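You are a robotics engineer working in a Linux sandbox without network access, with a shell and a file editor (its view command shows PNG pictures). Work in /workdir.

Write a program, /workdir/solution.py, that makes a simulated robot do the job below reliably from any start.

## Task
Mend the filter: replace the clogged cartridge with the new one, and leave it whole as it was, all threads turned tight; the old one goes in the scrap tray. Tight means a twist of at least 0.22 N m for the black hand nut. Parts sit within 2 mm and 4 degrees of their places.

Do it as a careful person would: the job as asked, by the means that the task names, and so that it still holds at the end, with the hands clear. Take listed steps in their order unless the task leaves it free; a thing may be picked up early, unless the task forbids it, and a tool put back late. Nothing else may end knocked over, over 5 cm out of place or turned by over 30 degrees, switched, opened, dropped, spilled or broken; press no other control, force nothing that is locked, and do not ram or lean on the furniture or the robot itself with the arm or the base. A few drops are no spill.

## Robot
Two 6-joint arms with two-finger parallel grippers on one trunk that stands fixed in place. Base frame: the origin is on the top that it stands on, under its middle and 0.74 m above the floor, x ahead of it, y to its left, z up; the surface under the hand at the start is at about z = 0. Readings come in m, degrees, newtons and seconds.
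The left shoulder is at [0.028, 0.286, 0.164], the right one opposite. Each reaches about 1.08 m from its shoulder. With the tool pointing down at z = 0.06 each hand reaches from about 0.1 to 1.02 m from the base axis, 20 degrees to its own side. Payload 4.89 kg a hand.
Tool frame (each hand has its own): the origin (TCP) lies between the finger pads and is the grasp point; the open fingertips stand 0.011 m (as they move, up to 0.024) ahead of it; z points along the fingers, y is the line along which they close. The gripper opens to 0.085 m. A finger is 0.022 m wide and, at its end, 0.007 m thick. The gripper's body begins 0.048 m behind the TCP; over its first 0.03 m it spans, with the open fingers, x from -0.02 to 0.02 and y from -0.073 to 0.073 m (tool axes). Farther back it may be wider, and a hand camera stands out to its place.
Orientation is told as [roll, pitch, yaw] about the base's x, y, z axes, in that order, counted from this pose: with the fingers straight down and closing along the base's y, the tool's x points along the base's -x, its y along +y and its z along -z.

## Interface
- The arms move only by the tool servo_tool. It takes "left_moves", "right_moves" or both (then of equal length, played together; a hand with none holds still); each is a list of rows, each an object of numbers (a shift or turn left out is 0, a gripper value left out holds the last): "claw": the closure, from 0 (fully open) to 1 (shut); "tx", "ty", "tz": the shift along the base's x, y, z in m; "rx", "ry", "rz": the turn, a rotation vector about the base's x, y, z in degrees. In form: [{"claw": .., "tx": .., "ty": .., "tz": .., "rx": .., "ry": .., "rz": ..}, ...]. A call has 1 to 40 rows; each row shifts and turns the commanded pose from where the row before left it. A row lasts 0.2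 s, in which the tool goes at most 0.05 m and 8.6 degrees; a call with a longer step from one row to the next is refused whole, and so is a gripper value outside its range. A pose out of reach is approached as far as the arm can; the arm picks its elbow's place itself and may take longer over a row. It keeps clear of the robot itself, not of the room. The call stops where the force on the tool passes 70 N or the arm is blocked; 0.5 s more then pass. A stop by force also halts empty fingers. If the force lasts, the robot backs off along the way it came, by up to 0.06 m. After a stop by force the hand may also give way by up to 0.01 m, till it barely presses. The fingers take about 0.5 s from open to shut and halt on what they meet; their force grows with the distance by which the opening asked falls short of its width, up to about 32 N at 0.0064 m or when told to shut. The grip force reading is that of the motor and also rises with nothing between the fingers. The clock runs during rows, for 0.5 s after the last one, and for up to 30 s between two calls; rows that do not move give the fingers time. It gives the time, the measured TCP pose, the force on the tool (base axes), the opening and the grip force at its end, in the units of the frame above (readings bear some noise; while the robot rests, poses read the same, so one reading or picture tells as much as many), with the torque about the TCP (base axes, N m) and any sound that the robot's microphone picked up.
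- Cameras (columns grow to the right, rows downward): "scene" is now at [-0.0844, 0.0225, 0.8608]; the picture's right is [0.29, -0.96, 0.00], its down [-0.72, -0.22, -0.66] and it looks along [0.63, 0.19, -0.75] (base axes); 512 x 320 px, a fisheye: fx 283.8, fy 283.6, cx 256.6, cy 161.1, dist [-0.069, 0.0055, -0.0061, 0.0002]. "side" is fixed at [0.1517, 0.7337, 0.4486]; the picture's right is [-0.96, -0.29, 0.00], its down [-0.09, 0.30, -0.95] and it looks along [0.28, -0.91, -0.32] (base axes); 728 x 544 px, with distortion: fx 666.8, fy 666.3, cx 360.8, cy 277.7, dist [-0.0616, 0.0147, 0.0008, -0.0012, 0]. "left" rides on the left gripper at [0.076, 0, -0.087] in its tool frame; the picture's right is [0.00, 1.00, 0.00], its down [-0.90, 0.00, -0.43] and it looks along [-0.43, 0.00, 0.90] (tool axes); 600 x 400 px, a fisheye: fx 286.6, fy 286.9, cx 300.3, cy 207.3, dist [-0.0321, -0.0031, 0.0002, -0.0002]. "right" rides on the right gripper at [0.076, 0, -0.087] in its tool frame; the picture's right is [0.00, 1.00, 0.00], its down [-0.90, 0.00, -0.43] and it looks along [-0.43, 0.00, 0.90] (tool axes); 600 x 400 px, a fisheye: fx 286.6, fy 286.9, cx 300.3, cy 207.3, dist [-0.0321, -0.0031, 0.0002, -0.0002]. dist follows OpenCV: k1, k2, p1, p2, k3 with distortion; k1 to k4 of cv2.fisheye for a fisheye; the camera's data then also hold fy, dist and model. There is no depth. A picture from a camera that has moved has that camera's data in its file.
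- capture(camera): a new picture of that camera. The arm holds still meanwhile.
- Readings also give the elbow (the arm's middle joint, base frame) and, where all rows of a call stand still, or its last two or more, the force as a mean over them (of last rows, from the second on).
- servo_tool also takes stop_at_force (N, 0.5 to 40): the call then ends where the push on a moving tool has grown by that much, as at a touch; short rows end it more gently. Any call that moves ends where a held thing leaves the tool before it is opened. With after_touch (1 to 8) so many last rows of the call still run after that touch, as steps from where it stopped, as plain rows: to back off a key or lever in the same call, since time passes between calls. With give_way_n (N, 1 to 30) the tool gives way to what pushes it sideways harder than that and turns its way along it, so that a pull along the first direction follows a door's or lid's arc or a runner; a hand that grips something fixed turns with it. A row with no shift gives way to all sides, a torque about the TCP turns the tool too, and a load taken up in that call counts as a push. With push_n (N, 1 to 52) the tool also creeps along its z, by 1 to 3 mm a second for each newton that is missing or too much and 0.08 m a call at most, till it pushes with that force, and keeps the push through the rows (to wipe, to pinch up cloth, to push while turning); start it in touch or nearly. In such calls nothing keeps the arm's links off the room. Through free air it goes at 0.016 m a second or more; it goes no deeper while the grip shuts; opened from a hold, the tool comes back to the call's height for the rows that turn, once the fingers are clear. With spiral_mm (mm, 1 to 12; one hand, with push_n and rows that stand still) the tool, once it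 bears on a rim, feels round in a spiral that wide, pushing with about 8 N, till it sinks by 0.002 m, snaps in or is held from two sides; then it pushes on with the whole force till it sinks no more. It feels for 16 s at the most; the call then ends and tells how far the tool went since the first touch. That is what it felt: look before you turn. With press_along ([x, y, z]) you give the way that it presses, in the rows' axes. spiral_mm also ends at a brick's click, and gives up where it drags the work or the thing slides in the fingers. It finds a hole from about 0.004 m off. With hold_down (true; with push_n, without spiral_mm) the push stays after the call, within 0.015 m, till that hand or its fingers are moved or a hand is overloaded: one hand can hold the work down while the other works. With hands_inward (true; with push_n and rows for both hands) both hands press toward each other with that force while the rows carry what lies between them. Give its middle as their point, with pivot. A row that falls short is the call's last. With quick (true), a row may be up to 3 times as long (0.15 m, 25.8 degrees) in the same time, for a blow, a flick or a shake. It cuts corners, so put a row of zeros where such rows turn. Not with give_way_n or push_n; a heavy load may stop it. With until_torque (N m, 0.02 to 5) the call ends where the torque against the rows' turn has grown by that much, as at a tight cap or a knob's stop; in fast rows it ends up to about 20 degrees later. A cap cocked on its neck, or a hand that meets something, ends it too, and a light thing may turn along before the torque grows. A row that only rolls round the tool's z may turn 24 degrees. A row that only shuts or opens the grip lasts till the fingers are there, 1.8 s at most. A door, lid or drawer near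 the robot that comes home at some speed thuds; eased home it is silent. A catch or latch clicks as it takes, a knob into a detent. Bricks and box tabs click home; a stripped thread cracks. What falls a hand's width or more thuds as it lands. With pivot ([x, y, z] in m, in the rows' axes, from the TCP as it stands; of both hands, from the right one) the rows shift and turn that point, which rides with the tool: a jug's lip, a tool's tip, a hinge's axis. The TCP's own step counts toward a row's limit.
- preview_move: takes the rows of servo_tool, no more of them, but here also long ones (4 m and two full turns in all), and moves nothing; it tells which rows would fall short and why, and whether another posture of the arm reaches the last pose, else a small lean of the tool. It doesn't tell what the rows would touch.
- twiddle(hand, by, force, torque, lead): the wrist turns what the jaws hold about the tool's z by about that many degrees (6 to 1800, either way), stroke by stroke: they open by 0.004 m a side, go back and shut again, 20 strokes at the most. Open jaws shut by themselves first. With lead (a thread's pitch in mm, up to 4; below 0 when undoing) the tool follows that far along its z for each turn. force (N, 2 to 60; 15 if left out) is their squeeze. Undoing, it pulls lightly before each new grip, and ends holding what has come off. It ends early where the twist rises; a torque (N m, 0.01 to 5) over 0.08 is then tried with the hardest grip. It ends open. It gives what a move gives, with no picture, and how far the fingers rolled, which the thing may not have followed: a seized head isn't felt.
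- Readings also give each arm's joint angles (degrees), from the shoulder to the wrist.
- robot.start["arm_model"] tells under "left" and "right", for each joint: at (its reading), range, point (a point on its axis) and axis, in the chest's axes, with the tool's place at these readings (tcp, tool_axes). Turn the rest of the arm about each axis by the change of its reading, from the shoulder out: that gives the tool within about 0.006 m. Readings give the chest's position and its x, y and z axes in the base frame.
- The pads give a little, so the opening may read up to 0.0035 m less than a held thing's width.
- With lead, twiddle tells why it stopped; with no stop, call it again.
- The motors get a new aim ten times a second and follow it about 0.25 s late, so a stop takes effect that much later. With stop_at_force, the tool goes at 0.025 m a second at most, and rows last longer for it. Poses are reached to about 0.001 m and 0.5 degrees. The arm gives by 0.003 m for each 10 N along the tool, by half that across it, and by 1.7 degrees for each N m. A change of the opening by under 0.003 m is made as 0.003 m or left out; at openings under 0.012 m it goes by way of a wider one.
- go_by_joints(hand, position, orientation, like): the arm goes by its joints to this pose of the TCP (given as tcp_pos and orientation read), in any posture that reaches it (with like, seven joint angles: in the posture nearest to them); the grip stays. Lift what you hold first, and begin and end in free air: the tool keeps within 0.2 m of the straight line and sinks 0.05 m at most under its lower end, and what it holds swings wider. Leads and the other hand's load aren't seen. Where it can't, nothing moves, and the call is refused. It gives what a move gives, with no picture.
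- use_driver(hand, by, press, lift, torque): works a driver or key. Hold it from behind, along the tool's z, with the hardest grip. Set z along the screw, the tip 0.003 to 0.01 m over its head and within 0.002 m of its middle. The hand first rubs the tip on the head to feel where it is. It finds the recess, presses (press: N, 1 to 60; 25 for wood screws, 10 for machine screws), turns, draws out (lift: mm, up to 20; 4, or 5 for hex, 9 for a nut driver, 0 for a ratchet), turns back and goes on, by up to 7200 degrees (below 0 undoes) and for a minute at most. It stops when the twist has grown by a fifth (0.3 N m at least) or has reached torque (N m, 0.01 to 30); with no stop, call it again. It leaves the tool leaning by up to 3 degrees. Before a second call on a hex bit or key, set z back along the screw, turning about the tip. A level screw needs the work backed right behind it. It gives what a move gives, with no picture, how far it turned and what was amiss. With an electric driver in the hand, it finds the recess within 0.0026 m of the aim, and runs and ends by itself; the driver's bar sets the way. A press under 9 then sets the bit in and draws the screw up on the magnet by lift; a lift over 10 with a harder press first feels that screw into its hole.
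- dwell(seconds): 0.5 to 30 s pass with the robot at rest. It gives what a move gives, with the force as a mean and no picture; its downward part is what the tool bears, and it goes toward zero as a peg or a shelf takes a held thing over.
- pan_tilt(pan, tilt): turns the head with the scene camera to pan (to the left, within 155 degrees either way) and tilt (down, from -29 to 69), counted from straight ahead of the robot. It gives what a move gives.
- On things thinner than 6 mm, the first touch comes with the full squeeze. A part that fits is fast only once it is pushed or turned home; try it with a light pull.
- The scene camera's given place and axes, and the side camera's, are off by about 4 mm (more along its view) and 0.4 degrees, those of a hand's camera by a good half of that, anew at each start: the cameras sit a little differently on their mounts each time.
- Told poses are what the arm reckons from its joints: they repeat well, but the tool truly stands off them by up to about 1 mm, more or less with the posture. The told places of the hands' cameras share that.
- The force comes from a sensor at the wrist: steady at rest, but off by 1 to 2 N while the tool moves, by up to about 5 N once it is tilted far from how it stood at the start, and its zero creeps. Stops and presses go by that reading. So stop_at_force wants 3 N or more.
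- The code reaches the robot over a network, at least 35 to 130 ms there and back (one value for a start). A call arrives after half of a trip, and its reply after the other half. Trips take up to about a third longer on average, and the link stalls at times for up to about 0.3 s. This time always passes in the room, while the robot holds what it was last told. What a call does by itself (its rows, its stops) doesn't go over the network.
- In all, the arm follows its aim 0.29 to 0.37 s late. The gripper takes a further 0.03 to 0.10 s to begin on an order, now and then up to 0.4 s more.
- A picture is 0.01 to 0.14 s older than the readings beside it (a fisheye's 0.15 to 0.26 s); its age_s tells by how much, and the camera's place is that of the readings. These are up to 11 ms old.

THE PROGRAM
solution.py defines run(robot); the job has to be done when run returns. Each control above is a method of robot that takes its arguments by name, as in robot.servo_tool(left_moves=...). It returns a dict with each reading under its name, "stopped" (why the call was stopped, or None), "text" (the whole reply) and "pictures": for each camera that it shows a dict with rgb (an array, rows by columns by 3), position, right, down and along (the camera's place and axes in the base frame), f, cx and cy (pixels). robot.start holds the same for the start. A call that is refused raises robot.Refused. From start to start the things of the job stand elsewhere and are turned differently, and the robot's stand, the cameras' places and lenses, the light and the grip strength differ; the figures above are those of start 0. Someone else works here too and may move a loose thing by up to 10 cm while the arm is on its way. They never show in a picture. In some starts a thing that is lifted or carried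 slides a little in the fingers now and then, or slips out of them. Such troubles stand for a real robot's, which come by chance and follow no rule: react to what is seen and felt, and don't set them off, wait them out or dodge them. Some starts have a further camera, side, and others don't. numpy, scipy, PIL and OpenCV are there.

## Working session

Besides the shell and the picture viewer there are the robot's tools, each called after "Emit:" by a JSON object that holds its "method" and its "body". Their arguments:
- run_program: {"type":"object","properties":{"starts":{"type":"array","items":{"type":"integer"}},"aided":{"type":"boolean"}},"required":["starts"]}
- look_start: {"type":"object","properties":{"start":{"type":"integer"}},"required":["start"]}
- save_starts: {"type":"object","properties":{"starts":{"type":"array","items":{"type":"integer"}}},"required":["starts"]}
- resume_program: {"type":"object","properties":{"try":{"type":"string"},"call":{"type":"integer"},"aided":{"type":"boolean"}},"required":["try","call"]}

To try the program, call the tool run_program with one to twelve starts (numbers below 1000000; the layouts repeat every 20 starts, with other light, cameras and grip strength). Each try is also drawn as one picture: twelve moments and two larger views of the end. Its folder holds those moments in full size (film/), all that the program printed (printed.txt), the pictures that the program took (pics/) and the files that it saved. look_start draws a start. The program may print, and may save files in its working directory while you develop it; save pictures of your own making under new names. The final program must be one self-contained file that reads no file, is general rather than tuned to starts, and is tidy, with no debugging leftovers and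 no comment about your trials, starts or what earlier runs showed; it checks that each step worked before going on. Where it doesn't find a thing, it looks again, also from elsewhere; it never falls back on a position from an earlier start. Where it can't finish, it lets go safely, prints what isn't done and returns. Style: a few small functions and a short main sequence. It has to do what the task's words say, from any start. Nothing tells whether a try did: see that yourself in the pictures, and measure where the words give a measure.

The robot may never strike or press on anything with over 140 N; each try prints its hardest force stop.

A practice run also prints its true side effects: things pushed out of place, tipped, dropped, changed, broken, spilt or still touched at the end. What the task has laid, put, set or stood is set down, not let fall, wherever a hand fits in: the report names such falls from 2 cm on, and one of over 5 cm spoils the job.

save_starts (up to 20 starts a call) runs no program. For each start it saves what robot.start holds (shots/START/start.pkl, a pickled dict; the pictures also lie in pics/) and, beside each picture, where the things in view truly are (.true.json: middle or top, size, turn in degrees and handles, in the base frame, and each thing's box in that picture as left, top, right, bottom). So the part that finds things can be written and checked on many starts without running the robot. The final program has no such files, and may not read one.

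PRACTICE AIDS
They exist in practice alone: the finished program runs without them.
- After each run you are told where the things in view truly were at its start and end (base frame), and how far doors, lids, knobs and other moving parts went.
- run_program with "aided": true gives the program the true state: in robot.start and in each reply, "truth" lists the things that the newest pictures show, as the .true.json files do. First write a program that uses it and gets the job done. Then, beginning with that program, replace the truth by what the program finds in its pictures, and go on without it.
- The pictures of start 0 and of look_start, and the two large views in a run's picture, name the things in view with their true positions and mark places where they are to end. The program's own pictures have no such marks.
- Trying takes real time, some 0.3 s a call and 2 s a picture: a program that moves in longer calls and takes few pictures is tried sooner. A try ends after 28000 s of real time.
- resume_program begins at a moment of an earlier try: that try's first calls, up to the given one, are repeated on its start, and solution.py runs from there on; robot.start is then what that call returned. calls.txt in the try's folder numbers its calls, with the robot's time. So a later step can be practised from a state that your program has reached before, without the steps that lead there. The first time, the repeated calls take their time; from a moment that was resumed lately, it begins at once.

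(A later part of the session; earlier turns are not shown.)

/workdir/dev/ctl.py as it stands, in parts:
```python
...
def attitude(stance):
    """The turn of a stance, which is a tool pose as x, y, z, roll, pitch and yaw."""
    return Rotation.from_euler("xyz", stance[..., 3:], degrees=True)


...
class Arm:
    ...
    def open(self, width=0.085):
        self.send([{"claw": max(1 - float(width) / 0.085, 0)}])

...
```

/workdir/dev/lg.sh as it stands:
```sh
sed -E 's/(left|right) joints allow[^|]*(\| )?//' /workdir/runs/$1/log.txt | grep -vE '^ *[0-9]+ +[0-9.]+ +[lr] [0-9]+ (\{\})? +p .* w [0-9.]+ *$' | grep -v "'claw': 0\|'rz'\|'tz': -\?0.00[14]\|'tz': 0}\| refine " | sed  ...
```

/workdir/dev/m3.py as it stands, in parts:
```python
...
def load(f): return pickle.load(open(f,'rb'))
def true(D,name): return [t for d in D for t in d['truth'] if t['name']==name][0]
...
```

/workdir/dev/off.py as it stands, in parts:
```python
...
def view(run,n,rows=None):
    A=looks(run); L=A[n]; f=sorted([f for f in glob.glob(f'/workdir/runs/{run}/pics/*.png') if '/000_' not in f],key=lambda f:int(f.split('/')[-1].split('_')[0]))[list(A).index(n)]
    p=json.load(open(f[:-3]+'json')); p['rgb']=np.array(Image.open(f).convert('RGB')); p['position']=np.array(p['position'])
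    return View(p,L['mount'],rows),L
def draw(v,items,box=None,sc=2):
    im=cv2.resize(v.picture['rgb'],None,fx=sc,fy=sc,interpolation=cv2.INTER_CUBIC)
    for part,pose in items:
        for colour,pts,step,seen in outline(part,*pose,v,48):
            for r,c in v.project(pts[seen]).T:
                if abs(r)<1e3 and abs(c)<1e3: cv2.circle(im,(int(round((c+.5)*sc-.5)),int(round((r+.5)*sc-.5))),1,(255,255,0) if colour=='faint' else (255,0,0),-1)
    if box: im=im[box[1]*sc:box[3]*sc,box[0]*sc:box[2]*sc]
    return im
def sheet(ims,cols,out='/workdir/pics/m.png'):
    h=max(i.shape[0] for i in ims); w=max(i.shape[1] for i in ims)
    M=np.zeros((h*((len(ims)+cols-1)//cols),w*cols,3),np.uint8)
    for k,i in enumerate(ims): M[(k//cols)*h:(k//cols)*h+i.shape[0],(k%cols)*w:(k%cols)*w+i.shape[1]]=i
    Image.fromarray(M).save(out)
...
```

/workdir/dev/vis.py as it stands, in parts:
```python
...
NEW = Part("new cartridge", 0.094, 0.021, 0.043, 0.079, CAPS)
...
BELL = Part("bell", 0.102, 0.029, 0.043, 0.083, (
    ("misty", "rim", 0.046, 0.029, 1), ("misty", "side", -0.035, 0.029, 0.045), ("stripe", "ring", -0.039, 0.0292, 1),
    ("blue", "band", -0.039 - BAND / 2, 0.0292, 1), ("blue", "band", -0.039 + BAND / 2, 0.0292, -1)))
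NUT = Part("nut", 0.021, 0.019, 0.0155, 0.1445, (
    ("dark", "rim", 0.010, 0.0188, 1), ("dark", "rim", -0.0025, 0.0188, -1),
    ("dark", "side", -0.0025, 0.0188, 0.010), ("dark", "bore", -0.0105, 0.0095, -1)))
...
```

Emit:
{"method": "run_program", "body": {"starts": [9,25,2,24,104,105,108,110,112,115,116,120], "aided": true}}

```text
start 9: the program ran to its end; ended at 877 s after 356 calls; force stops 0; side effects: none; picture: runs/017_start9/film.png
truly, at the start (base frame, m): water filter head middle [0.244, 0.007, 0.076], turned -104.0 degrees; new cartridge middle [0.329, 0.186, 0.057], turned -146.0 degrees; clear filter bell middle [0.244, 0.007, 0.083], turned -104.0 degrees; black hand nut middle [0.244, 0.007, 0.144], turned -104.0 degrees; clogged cartridge middle [0.244, 0.007, 0.079], turned -104.0 degrees; scrap tray top [0.312, -0.2, 0.003], turned -100.0 degrees; water filter leaflet middle [0.558, 0.093, 0.133], turned -85.0 degrees; small green board middle [0.292, 0.229, 0.005], turned -88.0 degrees; scrap tray middle [0.312, -0.2, 0.015], turned -100.0 degrees
truly, at the end (base frame, m): water filter head middle [0.244, 0.006, 0.076], turned -104.0 degrees; new cartridge middle [0.244, 0.007, 0.079], turned 80.0 degrees; clear filter bell middle [0.243, 0.006, 0.083], turned 47.0 degrees; black hand nut middle [0.244, 0.006, 0.145], turned -51.0 degrees; clogged cartridge middle [0.311, -0.201, 0.051], turned -90.0 degrees; scrap tray top [0.312, -0.2, 0.003], turned -100.0 degrees; water filter leaflet middle [0.558, 0.093, 0.133], turned -85.0 degrees; tall coffee glass middle [0.435, -0.57, 0.066], turned -90.0 degrees
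The nut took a twist of 0.36 N m.
The filter is mended.

start 25: the program ran to its end; ended at 921 s after 410 calls; force stops 0; side effects: none; picture: runs/017_start25/film.png
truly, at the start (base frame, m): water filter head middle [0.332, 0.096, 0.076], turned -83.0 degrees; new cartridge middle [0.141, 0.197, 0.021], turned -12.0 degrees; clear filter bell middle [0.332, 0.096, 0.083], turned -83.0 degrees; black hand nut middle [0.332, 0.096, 0.144], turned -83.0 degrees; clogged cartridge middle [0.332, 0.096, 0.079], turned -83.0 degrees; scrap tray top [0.345, -0.083, 0.003], turned -95.0 degrees; water filter leaflet middle [0.608, 0.137, 0.133], turned -92.0 degrees; small green board middle [0.34, 0.31, 0.005], turned -90.0 degrees; scrap tray middle [0.345, -0.083, 0.015], turned -95.0 degrees
truly, at the end (base frame, m): water filter head middle [0.332, 0.096, 0.076], turned -83.0 degrees; new cartridge middle [0.332, 0.095, 0.079], turned -164.0 degrees; clear filter bell middle [0.332, 0.096, 0.083], turned 101.0 degrees; black hand nut middle [0.332, 0.096, 0.145], turned -29.0 degrees; clogged cartridge middle [0.345, -0.083, 0.051], turned -98.0 degrees; scrap tray top [0.345, -0.083, 0.003], turned -95.0 degrees; tall coffee glass middle [0.485, -0.52, 0.066], turned -90.0 degrees; water filter leaflet middle [0.608, 0.137, 0.133], turned -92.0 degrees; glass holder middle [0.39, -0.497, 0.035], turned -90.0 degrees
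Setback: the new cartridge slipped out of the fingers.
The nut took a twist of 0.50 N m.
The filter is mended.

start 2: the program ran to its end; ended at 849 s after 361 calls; force stops 0; side effects: none; picture: runs/017_start2/film.png
truly, at the start (base frame, m): water filter head middle [0.236, -0.066, 0.076], turned -61.0 degrees; new cartridge middle [0.373, 0.081, 0.057], turned 47.0 degrees; clear filter bell middle [0.236, -0.066, 0.083], turned -61.0 degrees; black hand nut middle [0.236, -0.066, 0.144], turned -61.0 degrees; clogged cartridge middle [0.236, -0.066, 0.079], turned -61.0 degrees; scrap tray top [0.371, -0.302, 0.003], turned -63.0 degrees; water filter leaflet middle [0.614, 0.093, 0.133], turned -94.0 degrees; tall coffee glass middle [0.485, -0.67, 0.066], turned -90.0 degrees; glass holder middle [0.39, -0.647, 0.035], turned -90.0 degrees; white serving board middle [0.365, -0.65, 0.005], turned -90.0 degrees; small green board middle [0.34, 0.16, 0.005], turned -90.0 degrees
truly, at the end (base frame, m): water filter head middle [0.236, -0.066, 0.076], turned -61.0 degrees; new cartridge middle [0.236, -0.066, 0.079], turned 165.0 degrees; clear filter bell middle [0.236, -0.066, 0.083], turned 89.0 degrees; black hand nut middle [0.236, -0.066, 0.145], turned 94.0 degrees; clogged cartridge middle [0.371, -0.302, 0.051], turned -60.0 degrees; scrap tray top [0.371, -0.302, 0.003], turned -63.0 degrees; water filter leaflet middle [0.614, 0.093, 0.133], turned -94.0 degrees
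The nut took a twist of 0.37 N m.
The filter is mended.

start 24: the program did not end by itself; ended at 90 s after 53 calls; force stops 0; side effects: none; picture: runs/017_start24/film.png
truly, at the start (base frame, m): water filter head middle [0.208, -0.032, 0.076], turned -111.0 degrees; new cartridge middle [0.215, 0.195, 0.057], turned 139.0 degrees; clear filter bell middle [0.208, -0.032, 0.083], turned -111.0 degrees; black hand nut middle [0.208, -0.032, 0.144], turned -111.0 degrees; clogged cartridge middle [0.208, -0.032, 0.079], turned -111.0 degrees; scrap tray top [0.286, -0.22, 0.003], turned -103.0 degrees; water filter leaflet middle [0.551, 0.04, 0.133], turned -85.0 degrees; small green board middle [0.284, 0.218, 0.005], turned -75.0 degrees; tall coffee glass middle [0.435, -0.62, 0.066], turned -90.0 degrees
truly, at the end (base frame, m): water filter head middle [0.208, -0.032, 0.076], turned -111.0 degrees; new cartridge middle [0.215, 0.195, 0.057], turned 139.0 degrees; clear filter bell middle [0.208, -0.032, 0.083], turned -111.0 degrees; black hand nut middle [0.208, -0.032, 0.144], turned -111.0 degrees; clogged cartridge middle [0.208, -0.032, 0.079], turned -111.0 degrees; scrap tray top [0.286, -0.22, 0.003], turned -103.0 degrees; scrap tray middle [0.286, -0.22, 0.015], turned -103.0 degrees; water filter leaflet middle [0.551, 0.04, 0.133], turned -85.0 degrees

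start 104: the program ran to its end; ended at 851 s after 348 calls; force stops 0; side effects: none; picture: runs/017_start104/film.png
truly, at the start (base frame, m): water filter head middle [0.208, -0.032, 0.076], turned -111.0 degrees; new cartridge middle [0.215, 0.195, 0.057], turned 139.0 degrees; clear filter bell middle [0.208, -0.032, 0.083], turned -111.0 degrees; black hand nut middle [0.208, -0.032, 0.144], turned -111.0 degrees; clogged cartridge middle [0.208, -0.032, 0.079], turned -111.0 degrees; scrap tray top [0.286, -0.22, 0.003], turned -103.0 degrees; water filter leaflet middle [0.551, 0.04, 0.133], turned -85.0 degrees; small green board middle [0.284, 0.218, 0.005], turned -75.0 degrees; scrap tray middle [0.286, -0.22, 0.015], turned -103.0 degrees
truly, at the end (base frame, m): water filter head middle [0.207, -0.031, 0.076], turned -110.0 degrees; new cartridge middle [0.207, -0.031, 0.079], turned -33.0 degrees; clear filter bell middle [0.207, -0.03, 0.083], turned 78.0 degrees; black hand nut middle [0.207, -0.031, 0.145], turned -29.0 degrees; clogged cartridge middle [0.285, -0.22, 0.051], turned -91.0 degrees; scrap tray top [0.286, -0.22, 0.003], turned -103.0 degrees
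The nut took a twist of 0.38 N m.
The filter is mended.

start 105: the program ran to its end; ended at 1005 s after 421 calls; force stops 0; side effects: none; picture: runs/017_start105/film.png
truly, at the start (base frame, m): water filter head middle [0.332, 0.096, 0.076], turned -83.0 degrees; new cartridge middle [0.141, 0.197, 0.021], turned -12.0 degrees; clear filter bell middle [0.332, 0.096, 0.083], turned -83.0 degrees; black hand nut middle [0.332, 0.096, 0.144], turned -83.0 degrees; clogged cartridge middle [0.332, 0.096, 0.079], turned -83.0 degrees; scrap tray top [0.345, -0.083, 0.003], turned -95.0 degrees; water filter leaflet middle [0.608, 0.137, 0.133], turned -92.0 degrees; small green board middle [0.34, 0.31, 0.005], turned -90.0 degrees; scrap tray middle [0.345, -0.083, 0.015], turned -95.0 degrees
truly, at the end (base frame, m): 
Setback: the bell slipped out of the fingers.
Setback: the new cartridge slipped out of the fingers.
The nut took a twist of 0.37 N m.
The filter is mended.

start 108: the simulator could not run this start; take another

start 110: the program ran to its end; ended at 930 s after 403 calls; force stops 0; side effects: none; picture: runs/017_start110/film.png
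truly, at the start (base frame, m): water filter head middle [0.395, 0.056, 0.076], turned -62.0 degrees; new cartridge middle [0.205, 0.255, 0.02], turned -91.0 degrees; clear filter bell middle [0.395, 0.056, 0.083], turned -62.0 degrees; black hand nut middle [0.395, 0.056, 0.144], turned -62.0 degrees; clogged cartridge middle [0.395, 0.056, 0.079], turned -62.0 degrees; scrap tray top [0.349, -0.196, 0.003], turned -102.0 degrees; water filter leaflet middle [0.6, 0.156, 0.133], turned -88.0 degrees; scrap tray middle [0.349, -0.196, 0.015], turned -102.0 degrees; small green board middle [0.365, 0.266, 0.005], turned -90.0 degrees
truly, at the end (base frame, m): 
The nut took a twist of 0.35 N m.
The filter is mended.

start 112: the simulator could not run this start; take another

start 115: the program ran to its end; ended at 905 s after 409 calls; force stops 0; side effects: none; picture: runs/017_start115/film.png
truly, at the start (base frame, m): water filter head middle [0.238, 0.026, 0.076], turned -106.0 degrees; new cartridge middle [0.275, 0.244, 0.057], turned -152.0 degrees; clear filter bell middle [0.238, 0.026, 0.083], turned -106.0 degrees; black hand nut middle [0.238, 0.026, 0.144], turned -106.0 degrees; clogged cartridge middle [0.238, 0.026, 0.079], turned -106.0 degrees; scrap tray top [0.349, -0.176, 0.003], turned -110.0 degrees; water filter leaflet middle [0.599, 0.094, 0.133], turned -89.0 degrees; small green board middle [0.328, 0.253, 0.005], turned -67.0 degrees; scrap tray middle [0.349, -0.176, 0.015], turned -110.0 degrees
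truly, at the end (base frame, m): water filter head middle [0.238, 0.026, 0.076], turned -106.0 degrees; new cartridge middle [0.238, 0.026, 0.079], turned 99.0 degrees; clear filter bell middle [0.238, 0.027, 0.083], turned 37.0 degrees; black hand nut middle [0.238, 0.026, 0.145], turned 76.0 degrees; clogged cartridge middle [0.347, -0.177, 0.051], turned -90.0 degrees; scrap tray top [0.349, -0.176, 0.003], turned -110.0 degrees; tall coffee glass middle [0.485, -0.57, 0.066], turned -90.0 degrees; water filter leaflet middle [0.599, 0.094, 0.133], turned -89.0 degrees
Setback: the bell is not on its seat.
Setback: the bell slipped out of the fingers.
The nut took a twist of 0.34 N m.
The filter is mended.

start 116: the simulator could not run this start; take another

start 120: the program ran to its end; ended at 862 s after 359 calls; force stops 0; side effects: none; picture: runs/017_start120/film.png
truly, at the start (base frame, m): water filter head middle [0.34, -0.03, 0.076], turned -120.0 degrees; new cartridge middle [0.286, 0.186, 0.057], turned -109.0 degrees; clear filter bell middle [0.34, -0.03, 0.083], turned -120.0 degrees; black hand nut middle [0.34, -0.03, 0.144], turned -120.0 degrees; clogged cartridge middle [0.34, -0.03, 0.079], turned -120.0 degrees; scrap tray top [0.304, -0.216, 0.003], turned -91.0 degrees; water filter leaflet middle [0.565, 0.012, 0.133], turned -92.0 degrees; small green board middle [0.297, 0.189, 0.005], turned -97.0 degrees; tall coffee glass middle [0.435, -0.62, 0.066], turned -90.0 degrees
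truly, at the end (base frame, m): water filter head middle [0.34, -0.03, 0.076], turned -120.0 degrees; new cartridge middle [0.339, -0.03, 0.079], turned 160.0 degrees; clear filter bell middle [0.34, -0.03, 0.083], turned 29.0 degrees; black hand nut middle [0.34, -0.03, 0.145], turned -28.0 degrees; clogged cartridge middle [0.303, -0.214, 0.051], turned -120.0 degrees; scrap tray top [0.304, -0.216, 0.003], turned -91.0 degrees
The nut took a twist of 0.35 N m.
The filter is mended.
```

```bash
cd /workdir; ls runs | grep 017; for r in 24 108 112 116; do echo "== $r"; ls runs/017_start$r 2>&1 | head; tail -n 6 runs/017_start$r/log.txt 2>&1 | cut -c1-250; tail -n 3 runs/017_start$r/calls.txt 2>&1 | cut -c1-200; cat runs/017_start$r/printed.txt 2>&1 | tail; done; free -m; df -h /workdir | tail -1; cat /sys/fs/cgroup/memory.events /sys/fs/cgroup/memory.peak /sys/fs/cgroup/memory.max 2>&1; dmesg 2>&1 | tail -5
```

```text
017_start104
017_start105
017_start108
017_start110
017_start112
017_start115
017_start116
017_start120
017_start2
017_start24
017_start25
017_start9
== 24
calls.txt
film
film.png
log.txt
looks.pkl
pics
printed.txt
solution.py
  34   61.0     match label 0.99 [210.1 -32.2  10.0] ax (159, 0) ERR [  2.1  -0.2 -66.0] tilt 0
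  52   85.9    cal share 0.98 [209.7 -31.6 144.5] ax [0.0 0.0] ERR [1.7 0.4 0.5] tilt 0
  52   85.9    match label 0.99 [209.9 -31.9  10.0] ax (159, 0) ERR [  1.9   0.1 -66.0] tilt 0
  52   85.9   mount [ 1.4  0.9 -0.2 -2.5  3.0  2.3] bias [-0.2, 0.3]
  52   85.9   > locate new cartridge
  52   85.9    > survey
51 85.9 s servo_tool
52 86.0 s capture
53 89.6 s servo_tool
== 108
log.txt
looks.pkl
pics
printed.txt
solution.py
  30   47.9   mount [ 3.5  1.2 -2.1  1.9  0.8  1.6] bias [0.13, 0.84]
  30   47.9   > change_arms
  31   53.1   > calibrate
  31   53.1    > over_filter
  34   58.3     match label 0.99 [410.9  22.5  10.0] ax (147, 0) ERR [ -0.1  -2.5 -66.0] tilt 0
  52   87.1    cal share 0.94 [409.6  24.7 144.5] ax [0.0 0.0] ERR [-1.4 -0.3  0.5] tilt 0
tail: cannot open 'runs/017_start108/calls.txt' for reading: No such file or directory
== 112
log.txt
looks.pkl
pics
printed.txt
solution.py
  55   90.2   > locate new cartridge
  55   90.2    > survey
  61  103.0    match new cartridge 0.79 [241.7 215.5  56.1] ax [0.0 0.0] ERR [ 0.7  0.5 -0.9] tilt 0
  61  103.0    match new cartridge 0.28 [  20.8 -254.7   50.8] ax [0.0 0.0] ERR [-220.2 -469.7   -6.2] tilt 0
  61  103.0    match new cartridge 0.12 [29.8 91.9 50.9] ax [0.0 0.0] ERR [-211.2 -123.1   -6.1] tilt 0
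  61  103.0    match new cartridge 0.07 [  26.4 -101.4   51.0] ax [0.0 0.0] ERR [-214.6 -316.4   -6.0] tilt 0
tail: cannot open 'runs/017_start112/calls.txt' for reading: No such file or directory
== 116
log.txt
looks.pkl
pics
printed.txt
solution.py
  37   62.5     match label 1.00 [332.8 104.4  10.0] ax (-149, 0) ERR [ -1.2  -0.6 -66.0] tilt 0
  55   89.1    cal share 0.97 [334.4 105.3 144.5] ax [0.0 0.0] ERR [0.4 0.3 0.5] tilt 0
  55   89.1    match label 0.99 [335.0 104.9  10.0] ax (-149, 0) ERR [  1.0  -0.1 -66.0] tilt 0
  55   89.1   mount [-0.6 -3.1  8.9  4.2  0.7  0.2] bias [-0.57, 0.35]
  55   89.1   > locate new cartridge
  55   89.1    > survey
tail: cannot open 'runs/017_start116/calls.txt' for reading: No such file or directory
               total        used        free      shared  buff/cache   available
Mem:            3984         336        3671          13         200        3648
Swap:              0           0           0
/dev/vda        252G  3.2G   79G   4% /
cat: /sys/fs/cgroup/memory.events: No such file or directory
cat: /sys/fs/cgroup/memory.peak: No such file or directory
cat: /sys/fs/cgroup/memory.max: No such file or directory
bash: line 219: dmesg: command not found
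```

```bash
cd /workdir && for r in 25 105 115; do echo "== $r"; sh dev/lg.sh 017_start$r | grep -E "!!|> (remove|scrap|refit|fasten|take_up|set_down|drag|put_on|take_off|recover)|hold" | cut -c1-210; done
```

```text
== 25
 64 101.0 > remove nut
 64 101.0 > take_off nut
 116 227.0 > set_down nut
 122 241.7 hold nut [0.76, 0.76, 0.54, 0.65, 0.48, 0.59] [ -0.0 0.0 -15.5] [-0.0 -0.0] -> [ 1.3 -0.8 -16.6] [-0.0 -0.0] | [181.7 0.4 40.0] ERR [ 0.7 -0.6 0.0] tilt 1
 131 260.6 > remove bell
 131 260.6 > take_off bell
 144 292.1 > set_down bell
 149 302.6 hold bell [0.78, 0.77, 0.61, 0.48, 0.37, 0.34] [ 0.2 -0.0 -43.4] [-0.2 -0.0] -> [ -0.8 -1.0 -42.4] [-0.2 0.0] | [ 179.3 -101.3 81.8] ax [-0.2 0.0] ERR [ 1.3 -1.3 0.8] tilt 0
 158 321.8 > scrap clogged cartridge
 163 336.6 > take_off clogged cartridge
 176 364.3 > set_down clogged cartridge
 181 373.9 hold clogged cartridge [0.74, 0.79, 0.78, 0.51, 0.46, 0.34] [ -0.3 0.0 -43.0] [0.2 0.0] -> [ -1.2 0.6 -44.9] [0.1 0.0] | [344.6 -81.8 79.5] ax [-0.1 0.2] ERR [ 0.6 0.2 -0.5] tilt 1
 193 395.4 > refit new cartridge
 204 411.1 > take_up new cartridge
 214 437.6 > set_down new cartridge
 216 440.0 !! Trouble('the new cartridge slipped out of the fingers') [ 138.3 178.3 193.3 0.0 54.7 -102.4] 
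 216 440.0 > recover
 220 446.6 > refit new cartridge
 230 486.4 > take_up new cartridge
 240 513.0 > set_down new cartridge
 245 527.7 hold new cartridge [0.68, 0.72, 0.72, 0.33, 0.45, 0.14] [ 0.4 0.0 -22.9] [32.5 0.0] -> [ -0.2 0.7 -23.2] [32.5 -0.0] | [160.6 99.4 77.3] ax [ 0.0 -0.1] ERR [ 0.6 -0.6 0.3] tilt 1
 257 548.0 > take_up new cartridge
 267 569.0 > put_on new cartridge
 272 579.9 hold new cartridge [0.67, 0.79, 0.77, 0.55, 0.58, 0.34] [ -0.7 -0.0 -39.0] [0.1 0.0] -> [ 2.1 -0.7 -40.3] [ 1.1 -0.2] | [335.4 94.8 222.2] ax [ 0.9 -0.1] ERR [ 2.4 -0.2 -1.8] tilt 1
 284 612.4 > refit bell
 288 620.6 > take_up bell
 298 642.3 > put_on bell
 303 653.1 hold bell [0.74, 0.76, 0.71, 0.57, 0.55, 0.46] [ -1.0 -0.0 -41.6] [ 0.0 -0.0] -> [ 0.1 -1.0 -42.5] [0.1 0.1] | [334.7 94.2 223.8] ax [ 0.1 -0.0] ERR [ 1.7 -0.8 0.8] tilt 0
 315 684.7 > fasten nut
 319 692.8 > take_up nut
 329 715.6 > put_on nut
 334 726.3 hold nut [0.88, 0.9, 0.55, 0.2, 0.61, 0.43] [ -0.6 0.0 -15.7] [0.3 0.0] -> [ 1.8 -1.1 -16.5] [ 0.3 -0.0] | [335.7 93.0 182.6] ax [ 0.6 -0.1] ERR [ 1.7 -1.0 -0.4] tilt 1
 398 897.0 > scrap clogged cartridge
== 105
 67 132.8 > remove nut
 67 132.8 > take_off nut
 119 262.8 > set_down nut
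 125 276.0 hold nut [0.78, 0.79, 0.58, 0.67, 0.71, 0.67] [ 0.3 0.0 -15.5] [0.1 0.0] -> [ -0.1 0.9 -15.9] [ 0.1 -0.0] | [178.9 0.7 41.3] ax [-0.3 -0.2] ERR [-0.1 0.7 -0.7] tilt 1
 134 296.6 > remove bell
 134 296.6 > take_off bell
 147 328.0 > set_down bell
 150 338.1 !! Trouble('the bell slipped out of the fingers') [ 180.3 -100.6 126.1 0.1 -0.1 0.0] 
 150 338.1 > recover
 154 343.4 > remove bell
 167 396.2 > scrap clogged cartridge
 172 410.8 > take_off clogged cartridge
 185 439.0 > set_down clogged cartridge
 190 448.5 hold clogged cartridge [0.75, 0.77, 0.78, 0.48, 0.6, 0.34] [ -0.6 0.0 -44.1] [0.1 0.0] -> [ 0.6 0.1 -45.7] [ 0.1 -0.0] | [346.0 -82.3 78.9] ax [ 0.1 -0.2] ERR [ 1.0 -0.3 -1.1] tilt 0
 202 469.4 > refit new cartridge
 213 484.5 > take_up new cartridge
 223 512.3 > set_down new cartridge
 225 519.1 !! Trouble('the new cartridge slipped out of the fingers') [ 171.6 106.2 258.1 -0.2 -11.4 -150.1] 
 225 519.1 > recover
 229 525.3 > refit new cartridge
 243 566.3 > take_up new cartridge
 253 595.6 > set_down new cartridge
 259 610.0 hold new cartridge [0.82, 0.86, 0.87, 0.46, 0.38, 0.16] [ -0.7 0.0 -21.7] [33.8 -0.0] -> [ -0.7 1.2 -20.9] [33.8 -0.0] | [158.8 100.3 77.9] ax [-0.1 -0.1] ERR [ 1.8 1.3 -0.1] tilt 179
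 271 634.4 > take_up new cartridge
 281 654.9 > put_on new cartridge
 286 666.1 hold new cartridge [0.71, 0.72, 0.73, 0.49, 0.33, 0.34] [ -0.3 -0.0 -39.4] [-0.0 0.0] -> [ -0.3 0.7 -40.4] [-0.0 0.0] | [330.4 96.5 221.9] ax [-0.2 0.1] ERR [ 1.4 0.5 -2.1] tilt 180
 298 696.6 > refit bell
 302 704.9 > take_up bell
 312 725.6 > put_on bell
 317 736.4 hold bell [0.8, 0.81, 0.7, 0.62, 0.4, 0.4] [ 0.2 0.0 -41.7] [-0.1 0.0] -> [ -0.7 1.1 -41.6] [-0.1 -0.0] | [332.2 98.2 225.1] ax [ 0.1 -0.1] ERR [0.2 1.2 0.1] tilt 0
 329 767.6 > fasten nut
 333 775.7 > take_up nut
 343 797.5 > put_on nut
 348 808.1 hold nut [0.85, 0.87, 0.68, 0.7, 0.45, 0.68] [ 0.3 -0.0 -17.8] [0.0 0.0] -> [ 0.1 1.0 -18.0] [-0.0 -0.0] | [333.2 99.3 180.6] ax [-0.0 0.1] ERR [ 0.2 1.3 -0.4] tilt 0
 409 981.7 > scrap clogged cartridge
== 115
 67 106.5 > remove nut
 67 106.5 > take_off nut
 114 221.7 > set_down nut
 119 233.2 hold nut [0.73, 0.74, 0.65, 0.45, 0.38, 0.41] [ -0.5 -0.0 -15.5] [-0.5 0.0] -> [ 0.3 -1.4 -16.3] [-0.5 -0.0] | [ 161.7 -119.0 40.8] ax [ 0.3 -0.1] ERR [ 1.7 -0.0 -0.2] tilt 0
 129 255.9 > remove bell
 129 255.9 > take_off bell
 142 288.1 > set_down bell
 147 298.1 hold bell [0.67, 0.68, 0.72, 0.4, 0.41, 0.38] [ 0.5 -0.0 -42.7] [-0.4 -0.0] -> [ 1.3 0.7 -43.4] [-0.4 -0.0] | [401.8 19.9 81.1] ax [ 0.1 -0.0] ERR [ 1.8 -0.1 0.1] tilt 0
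 159 321.1 > scrap clogged cartridge
 164 335.2 > take_off clogged cartridge
 177 363.6 > set_down clogged cartridge
 182 374.0 hold clogged cartridge [0.7, 0.71, 0.73, 0.51, 0.48, 0.33] [ -0.2 0.0 -42.5] [0.2 0.0] -> [ 1.3 1.2 -43.7] [0.2 0.0] | [ 352.0 -172.7 79.4] ax [-0.1 -0.3] ERR [ 2.0 0.3 -1.6] tilt 0
 197 402.0 > refit new cartridge
 201 408.8 > take_up new cartridge
 211 429.6 > put_on new cartridge
 216 438.4 hold new cartridge [0.82, 0.79, 0.81, 0.54, 0.58, 0.33] [ -0.1 0.0 -40.8] [ 0.1 -0.0] -> [ -0.7 1.1 -41.2] [ 0.1 -0.0] | [239.3 28.1 221.5] ax [-0.1 -0.2] ERR [ 2.3 0.1 -1.5] tilt 0
 228 471.5 > refit bell
 232 479.4 > take_up bell
 242 500.4 > put_on bell
 247 511.8 hold bell [0.51, 0.58, 0.56, 0.54, 0.58, 0.38] [ -0.2 -0.0 -40.4] [-0.2 -0.0] -> [ -2.0 0.4 -64.7] [-10.9 0.4] | [238.5 26.1 202.5] ax [-10.4 3.6] ERR [ -1.5 0.1 -24.5] tilt 0
 261 556.0 !! Trouble('the bell is not on its seat') [239.0 27.1 182.5 0.2 -0.1 -16.4] 
 261 556.0 > recover
 264 560.0 > refit bell
 264 560.0 > take_off bell
 277 584.1 > put_on bell
 278 585.8 !! Trouble('the bell slipped out of the fingers') [239.4 26.5 245.0 0.0 -0.1 -15.9] 
 278 585.8 > recover
 282 592.4 > refit bell
 282 592.4 > take_off bell
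 295 618.3 > put_on bell
 300 624.9 hold bell [0.59, 0.59, 0.54, 0.43, 0.5, 0.42] [ -0.4 0.0 -43.3] [0.0 0.0] -> [ 0.1 0.7 -43.5] [ 0.0 -0.0] | [239.7 26.4 223.7] ax [0.0 0.1] ERR [ 1.7 -0.6 -0.3] tilt 0
 312 656.9 > fasten nut
 316 664.5 > take_up nut
 326 686.8 > put_on nut
 331 697.1 hold nut [0.78, 0.78, 0.64, 0.81, 0.53, 0.38] [ -0.1 -0.0 -15.0] [0.1 0.0] -> [ -0.1 0.9 -15.3] [0.1 0.0] | [239.3 28.3 182.2] ax [ 0.0 -0.2] ERR [1.3 0.3 0.2] tilt 0
 398 881.4 > scrap clogged cartridge
```

```bash
cd /workdir && cat > /tmp/a.py <<'EOF'
exec(open('/workdir/dev/off.py').read())
ims=[]
for run,n,part in (('017_start115',247,BELL),('017_start115',300,BELL),('016_start19',600,NUT),('016_start19',607,NUT)):
    v,L=view(run,n); R=attitude(L['stance']); h=L['hold']
    pose=(L['stance'][:3]+R.apply(h[0]),R.apply(h[1]))
    ims+= [draw(v,[],(150,130,450,400),2),draw(v,[(part,pose)],(150,130,450,400),2)]
sheet(ims[:2]+ims[3:4]+ims[4:6]+ims[7:],3)
EOF
python3 /tmp/a.py
```

```text
(no output)
```

View /workdir/pics/m.png

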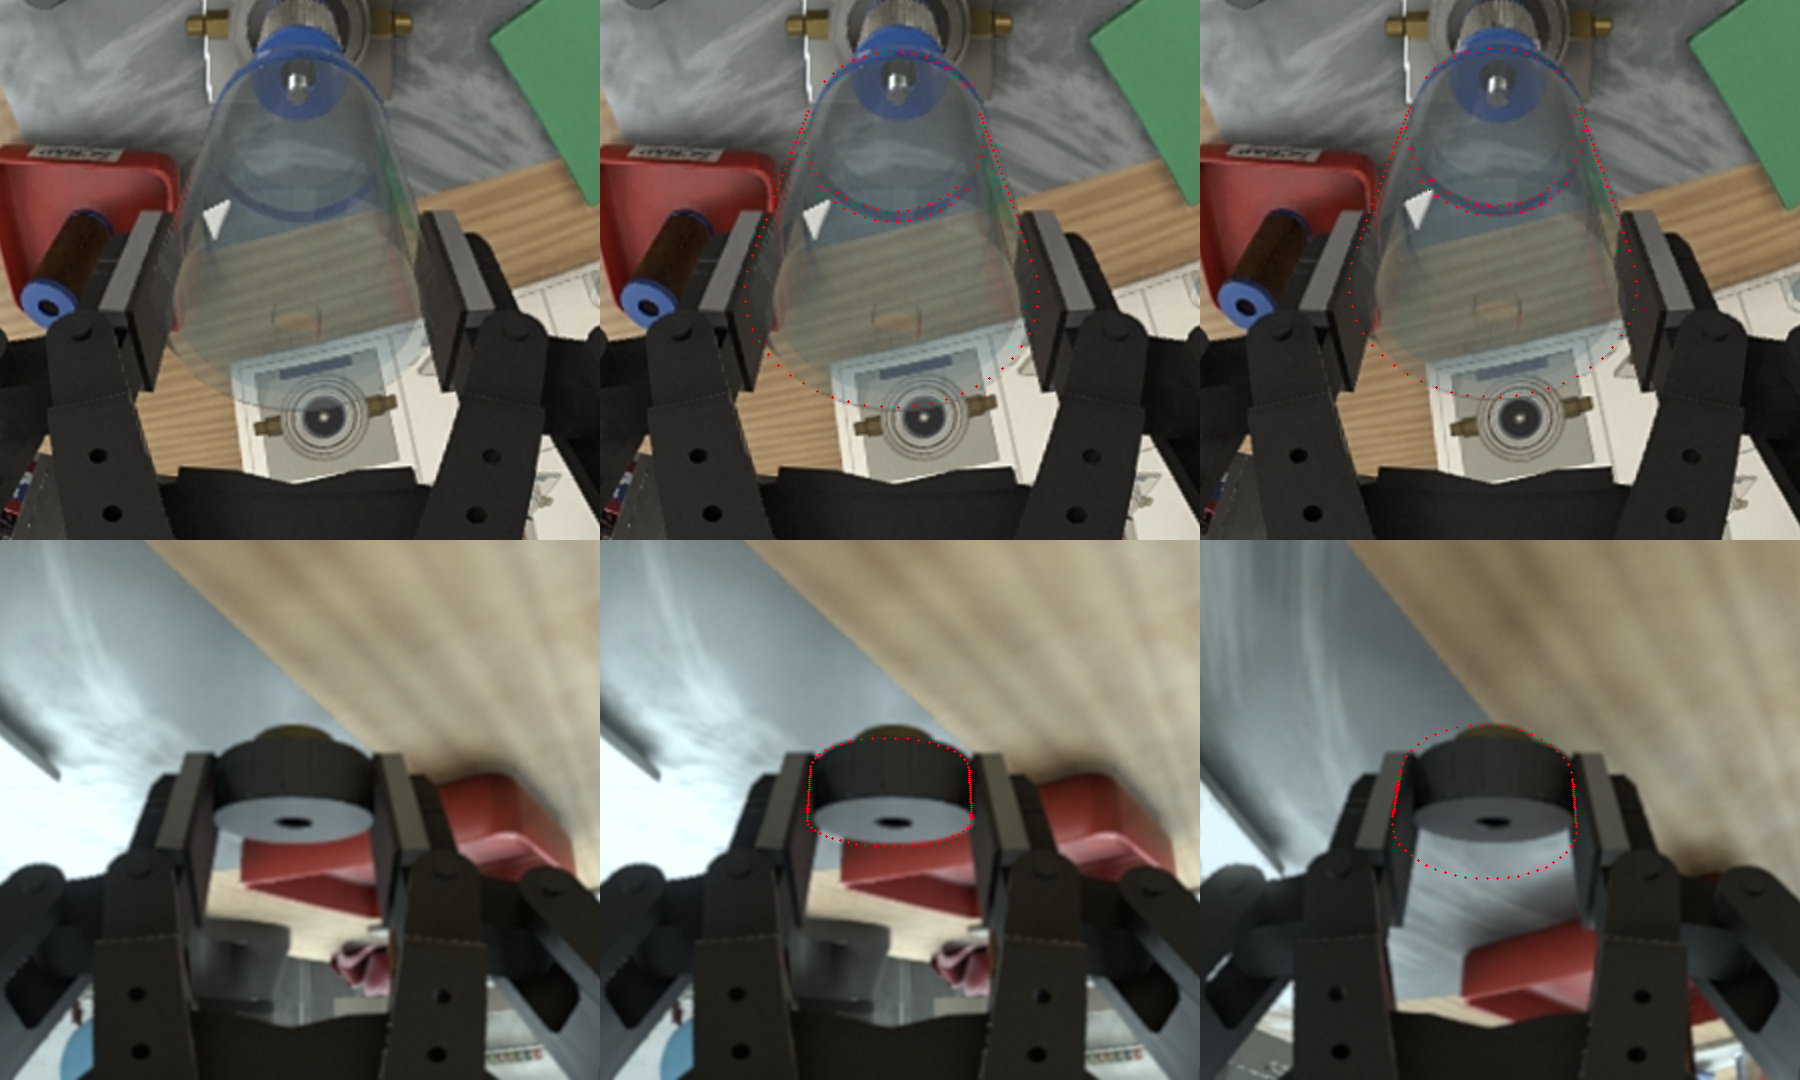

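```bash
cd /workdir && sh dev/lg.sh 017_start110 | sed -n '/> refit new/,/> refit bell/p' | cut -c1-200; cat > /tmp/a.py <<'EOF'
exec(open('/workdir/dev/off.py').read())
ims=[]
for run,n,part in (('017_start110',218,NEW),('017_start110',116,NUT),('017_start2',149,BELL)):
    v,L=view(run,n); R=attitude(L['stance']); h=L['hold']
    pose=(L['stance'][:3]+R.apply(h[0]),R.apply(h[1]))
    ims+= [draw(v,[(part,pose)],(150,100,450,400),2)]
sheet(ims,3)
EOF
python3 /tmp/a.py
```

```text
 196 452.1 > refit new cartridge
 196 452.1 > stand_up new cartridge
 196 452.1 > locate new cartridge
 199 460.6 match new cartridge 0.93 [203.8 256.1 18.3] ax (-1, -1) ERR [-1.2 1.1 -1.7] tilt 90
 200 460.6 > take_up new cartridge
 203 476.4 r 29 saf6 p [255.4 254.9 53.3] [-0.5, 54.9, -1.0] F [-0.2, -2.8, 1.1] w 0.058 
 205 477.8 match new cartridge 0.85 [202.0 255.4 18.5] ax (-1, -1) ERR [-3.0 0.4 -1.5] tilt 90
 207 483.6 r 9 saf6 p [220.2 255.2 31.2] [0.4, 55.1, -0.3] F [0.2, -3.0, 0.8] w 0.058 
 209 484.8 match new cartridge 0.88 [202.1 255.3 18.2] ax (-1, -1) ERR [-2.9 0.3 -1.8] tilt 90
 210 487.9 r 1 {'claw': 1} p [220.4 255.2 31.3] [0.3, 55.1, -0.4] F [0.1, -2.9, 0.8] w 0.0405 
 210 487.9 > set_down new cartridge
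 211 487.9 preview: (row 17: the arm would meet the robot's body; short by 0.0 m and 4.0 d
   ... 2 previews
 214 498.2 r 40 p [170.3 -65.4 258.1] [-0.1, -21.7, 150.0] F [-0.2, -1.4, -0.7] w 0.0405 the left upper arm leant on something, up to 9 N
 216 505.5 r 21 saf6 p [172.7 -67.3 94.4] [0.0, -35.9, 150.0] F [-0.4, -2.0, -0.5] w 0.0405 
 218 506.8 hold new cartridge [0.09, 0.09, 0.31, 0.23, 0.35, 0.2] [ 0.3 -0.0 -22.3] [33.6 -0.0] -> [ -5.3 0.7 -26.9] [3.6 0.6] | [162.5 -62.2 69.7] ax (-31, 58) ERR [ 1.5 -2.2 -7.3] tilt 137
 220 513.9 r 15 saf4 p [157.1 -57.9 72.4] [0.4, -3.5, 149.8] F [0.4, -0.8, 0.1] w 0.0405 TOUCH
 223 518.4 > locate new cartridge
 226 522.7 match new cartridge 0.91 [144.9 -52.7 43.8]
 229 527.7 match new cartridge 0.86 [143.0 -52.6 41.3]
 232 532.7 match new cartridge 0.90 [143.2 -52.6 41.2]
 233 532.7 > take_up new cartridge
 236 542.7 r 15 saf6 p [142.7 -52.1 124.6] [-0.1, 0.0, -179.9] F [0.4, -0.6, -0.6] w 0.0584 
 238 543.9 match new cartridge 0.89 [145.2 -53.4 45.4]
 240 549.9 r 9 saf6 p [145.8 -54.2 83.9] [0.0, -0.1, 179.6] F [0.1, -0.2, -0.4] w 0.0584 
 242 551.0 match new cartridge 0.88 [145.1 -53.0 45.6]
 243 553.6 r 1 {'claw': 1} p [145.9 -54.0 84.0] [-0.1, 0.0, 179.6] F [0.3, -1.0, -0.5] w 0.0405 
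 243 553.6 > put_on new cartridge
 243 553.6 > over_filter
 246 561.3 match label 0.99 [391.6 57.2 10.0] ax (-152, 0) ERR [ -1.4 -0.8 -66.0] tilt 0
 248 563.2 hold new cartridge [0.79, 0.81, 0.8, 0.45, 0.56, 0.58] [ 0.7 -0.0 -38.5] [0.0 0.0] -> [ -1.5 0.2 -39.0] [ 0.0 -0.0] | [388.8 57.9 224.8] ax [ 0.2 -0.1] ERR [-0.2 0.9 -2.2] tilt 180
 251 575.9 r 40 saf4 p [393.0 57.8 154.2] [0.1, -0.3, 28.7] F [0.1, -0.8, -0.4] w 0.0405 
 252 580.4 r 17 saf4 p [393.7 58.2 116.2] [0.1, -0.3, 28.7] F [0.9, -0.9, -0.3] w 0.0405 TOUCH
 255 584.5 > probe new cartridge
 258 591.3 r 12 saf4 p [391.8 57.4 149.7] [0.1, 0.1, 28.7] F [0.1, -1.5, 0.7] w 0.0255 TOUCH
 260 594.2 > refit bell
```

View /workdir/pics/m.png

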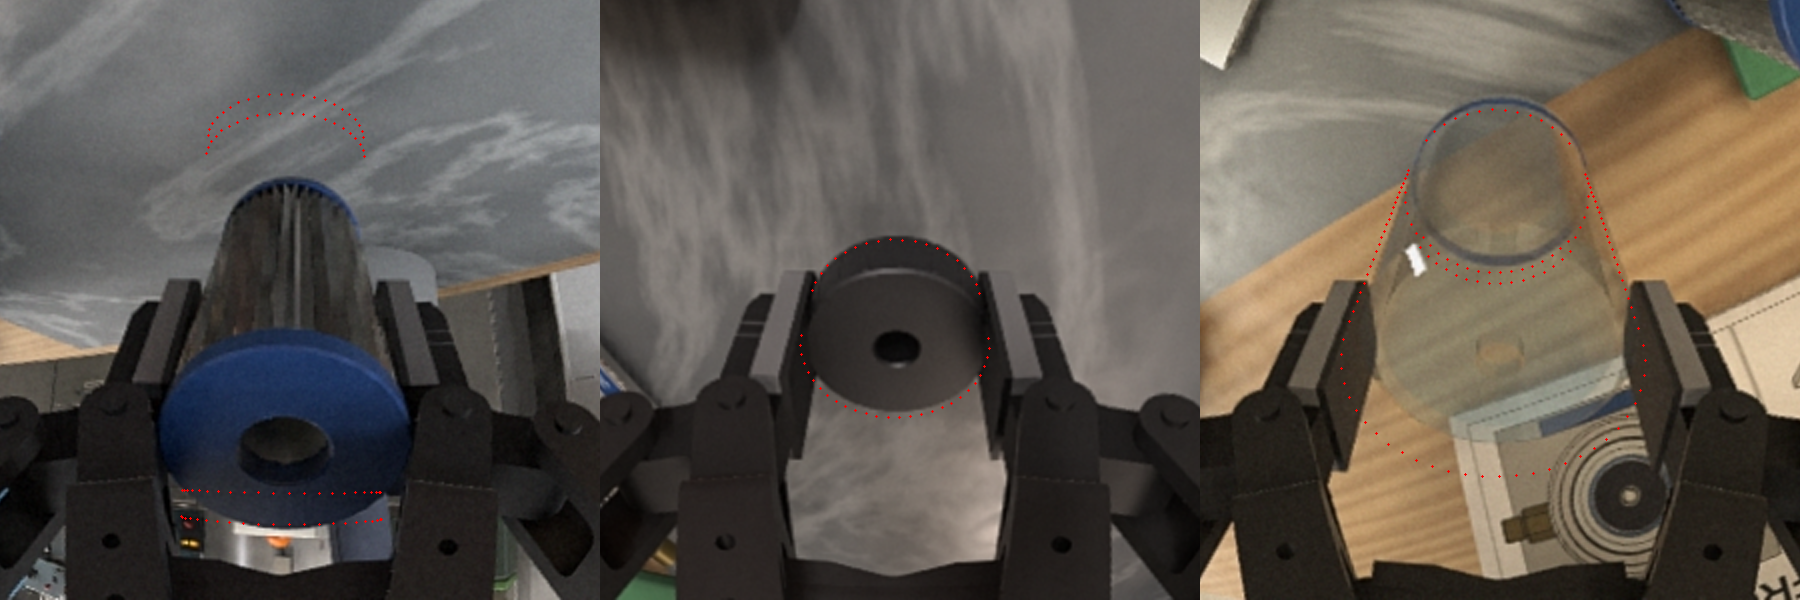

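```bash
cd /workdir && grep -H -i "leant\|lean" runs/*/log.txt | sed -E 's/ +/ /g' | cut -c1-260; echo; cat runs/*/log.txt | grep -oE " w [0-9.]+ .+" | sed -E 's/^ w [0-9.]+ //; s/-?[0-9.]+/#/g' | cut -c1-150 | sort | uniq -c | sort -rn | head -30; python3 - <<'EOF'
import pickle,numpy as np
s=pickle.load(open('/workdir/shots/10/start.pkl','rb'))
for j in s['arm_model']['left']['joints'] if 'joints' in s['arm_model']['left'] else s['arm_model']['left'].items(): print(j)
import json,glob
for k in (5,8,10):
    T={t['name']:t for f in glob.glob(f'/workdir/shots/{k}/pics/*.true.json') for d in [json.load(open(f))] for t in (d if isinstance(d,list) else d.get('things',d))}
    print(k,T['new cartridge']['centre'],T['new cartridge']['yaw'],T['water filter head']['centre'],T['small green board']['centre'])
EOF
```

```text
runs/014_start45/log.txt: 186 339.0 l 23 {'stop_at_force': 6} p [573.6 279.9 59.2] [0.3, 54.8, 4.8] F [0.3, 2.0, -0.6] T [-0.17, 0.09, 0.25] w 0.0376 the left wrist leant on something, up to 13 N
runs/015_start14/log.txt: 217 385.8 r 21 {'stop_at_force': 6} p [459.6 -96.8 55.5] [0.3, 45.1, 39.2] F [1.4, -0.4, -0.6] T [0.0, 0.23, -0.09] w 0.0848 the right wrist leant on something, up to 4 N
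runs/015_start17/log.txt: 394 638.4 r 17 {'stop_at_force': 6} p [578.8 -92.1 116.8] [-0.1, 55.0, 28.9] F [0.2, 1.1, -1.5] T [-0.17, 0.21, 0.21] w 0.0853 the right wrist leant on something, up to 17 N
runs/015_start17/log.txt: 422 689.4 r 18 {'stop_at_force': 6} p [ 581.4 -101.6 113.7] [-0.3, 55.1, 25.9] F [0.1, 1.3, -1.5] T [-0.2, 0.18, 0.24] w 0.0853 the right wrist leant on something, up to 5 N
runs/015_start17/log.txt: 455 758.9 r 17 {'stop_at_force': 6} p [576.5 -91.4 114.4] [0.4, 55.0, 29.7] F [0.0, 1.3, -1.8] T [-0.23, 0.19, 0.26] w 0.0853 the right wrist leant on something, up to 10 N
runs/015_start17/log.txt: 481 804.1 r 18 {'stop_at_force': 6} p [576.1 -95.4 113.8] [-0.7, 54.8, 27.2] F [0.2, 1.0, -1.6] T [-0.2, 0.22, 0.2] w 0.0853 the right wrist leant on something, up to 11 N
runs/015_start17/log.txt: 512 871.4 r 17 {'stop_at_force': 6} p [578.4 -96.6 115.3] [-0.2, 55.1, 27.6] F [0.4, 1.2, -1.8] T [-0.2, 0.24, 0.21] w 0.0853 the right wrist leant on something, up to 7 N
runs/015_start17/log.txt: 564 973.4 r 17 {'stop_at_force': 6} p [578.8 -95.7 117.0] [-0.6, 55.3, 27.4] F [0.3, 1.1, -1.6] T [-0.17, 0.19, 0.19] w 0.0853 the right wrist leant on something, up to 8 N
runs/017_start110/log.txt: 214 498.2 r 40 p [170.3 -65.4 258.1] [-0.1, -21.7, 150.0] F [-0.2, -1.4, -0.7] T [0.19, -0.02, -0.06] w 0.0405 the left upper arm leant on something, up to 9 N

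    466 left joints allow a turn about the tool's z of: [#, #]
    217 stopped in row # (left hand): the force on the tool changed by as much as was asked
    171 stopped in row # (right hand): the force on the tool changed by as much as was asked
     60 right joints allow a turn about the tool's z of: [#, #]
     54 left joints allow a turn about the tool's z of: [#, #] | stops so far: #, the hardest at # N
     45 left hand out of reach, approached as far as the arm can: row # (row #: joint # at its end (# is at the shoulder); short by # m and # degrees)
     38 heard: thud
     31 left hand out of reach, approached as far as the arm can: row # (row #: the arm would meet the other arm; short by # m and # degrees)
     18 left joints allow a turn about the tool's z of: [#, #] | stopped in row # (left hand): the force on the tool changed by as much as was asked
     13 stopped in row # (right hand): the torque grew by the amount asked; the commanded pose is now the measured one
      9 stopped in row # (left hand): the torque grew by the amount asked; the commanded pose is now the measured one
      7 the right wrist leant on something, up to # N
      5 right hand out of reach, approached as far as the arm can: row # (row #: joint # at its end (# is at the shoulder); short by # m and # degrees)
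      4 stopped in row # (left hand): the held thing left the tool; the commanded pose is now the measured one
      4 left joints allow a turn about the tool's z of: [#, #] | stops so far: #, the hardest at # N | stopped in row # (left hand): the force on the tool pas
      4 heard: thud | stopped in row # (left hand): the held thing left the tool; the commanded pose is now the measured one
      3 the left tool went since the first touch: [#, #, #] | stopped in row # (left hand): it sank and bears again, or is held from two sides; the commanded 
      2 stopped in row # (right hand): the held thing left the tool; the commanded pose is now the measured one
      1 the right tool went since the first touch: [#, #, #]
      1 the left wrist leant on something, up to # N
      1 the left upper arm leant on something, up to # N
      1 right joints allow a turn about the tool's z of: [#, #] | stops so far: #, the hardest at # N
      1 right hand out of reach, approached as far as the arm can: row # (row #: the arm would meet the other arm; short by # m and # degrees)
      1 left joints allow a turn about the tool's z of: [#, #] | the left tool went since the first touch: [#, #, #] | stopped in row # (left hand): it sank a
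      1 left joints allow a turn about the tool's z of: [#, #] | stopped in row # (left hand): the torque grew by the amount asked; the commanded pose is now 
      1 left joints allow a turn about the tool's z of: [#, #] | stopped in row # (left hand): the held thing left the tool; the commanded pose is now the mea
      1 left joints allow a turn about the tool's z of: [#, #] | heard: thud | stopped in row # (left hand): the held thing left the tool; the commanded pose 
      1 heard: thud | stopped in row # (right hand): the held thing left the tool; the commanded pose is now the measured one
('at', [2.14, -7.37, 0.01, 99.44, 92.05, 89.99, 2.13])
('range', [[-170.0, 170.0], [-95.0, 112.0], [0.0, 0.0], [2.0, 164.0], [-66.0, 273.0], [-170.0, 170.0], [-175.0, 175.0]])
('point', [[0.06, 0.42, 0.0], [0.0548, 0.2821, 0.0], [0.0548, 0.2821, 0.0], [0.0053, 0.415, 0.4215], [0.3967, 0.4004, 0.4073], [0.392, 0.2735, 0.4073], [0.4919, 0.2697, 0.3073]])
('axis', [[0.0, 0.0, -1.0], [0.0373, 0.9993, 0.0], [0.0, 0.0, 0.0], [0.0373, 0.9993, 0.0], [-0.0373, -0.9993, 0.0], [0.9993, -0.0373, -0.0004], [0.0005, 0.0002, 1.0]])
('slides', [False, False, False, False, False, False, False])
('tcp', [0.4918, 0.2697, 0.1653])
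('tool_axes', [[-1.0, 0.0002, 0.0005], [0.0002, 1.0, -0.0002], [-0.0005, -0.0002, -1.0]])
5 [0.141, 0.197, 0.021] -12.0 [0.332, 0.096, 0.076] [0.34, 0.31, 0.005]
8 [0.248, 0.099, 0.021] -4.0 [0.411, 0.025, 0.076] [0.337, 0.252, 0.005]
10 [0.205, 0.255, 0.02] -91.0 [0.395, 0.056, 0.076] [0.365, 0.266, 0.005]
```

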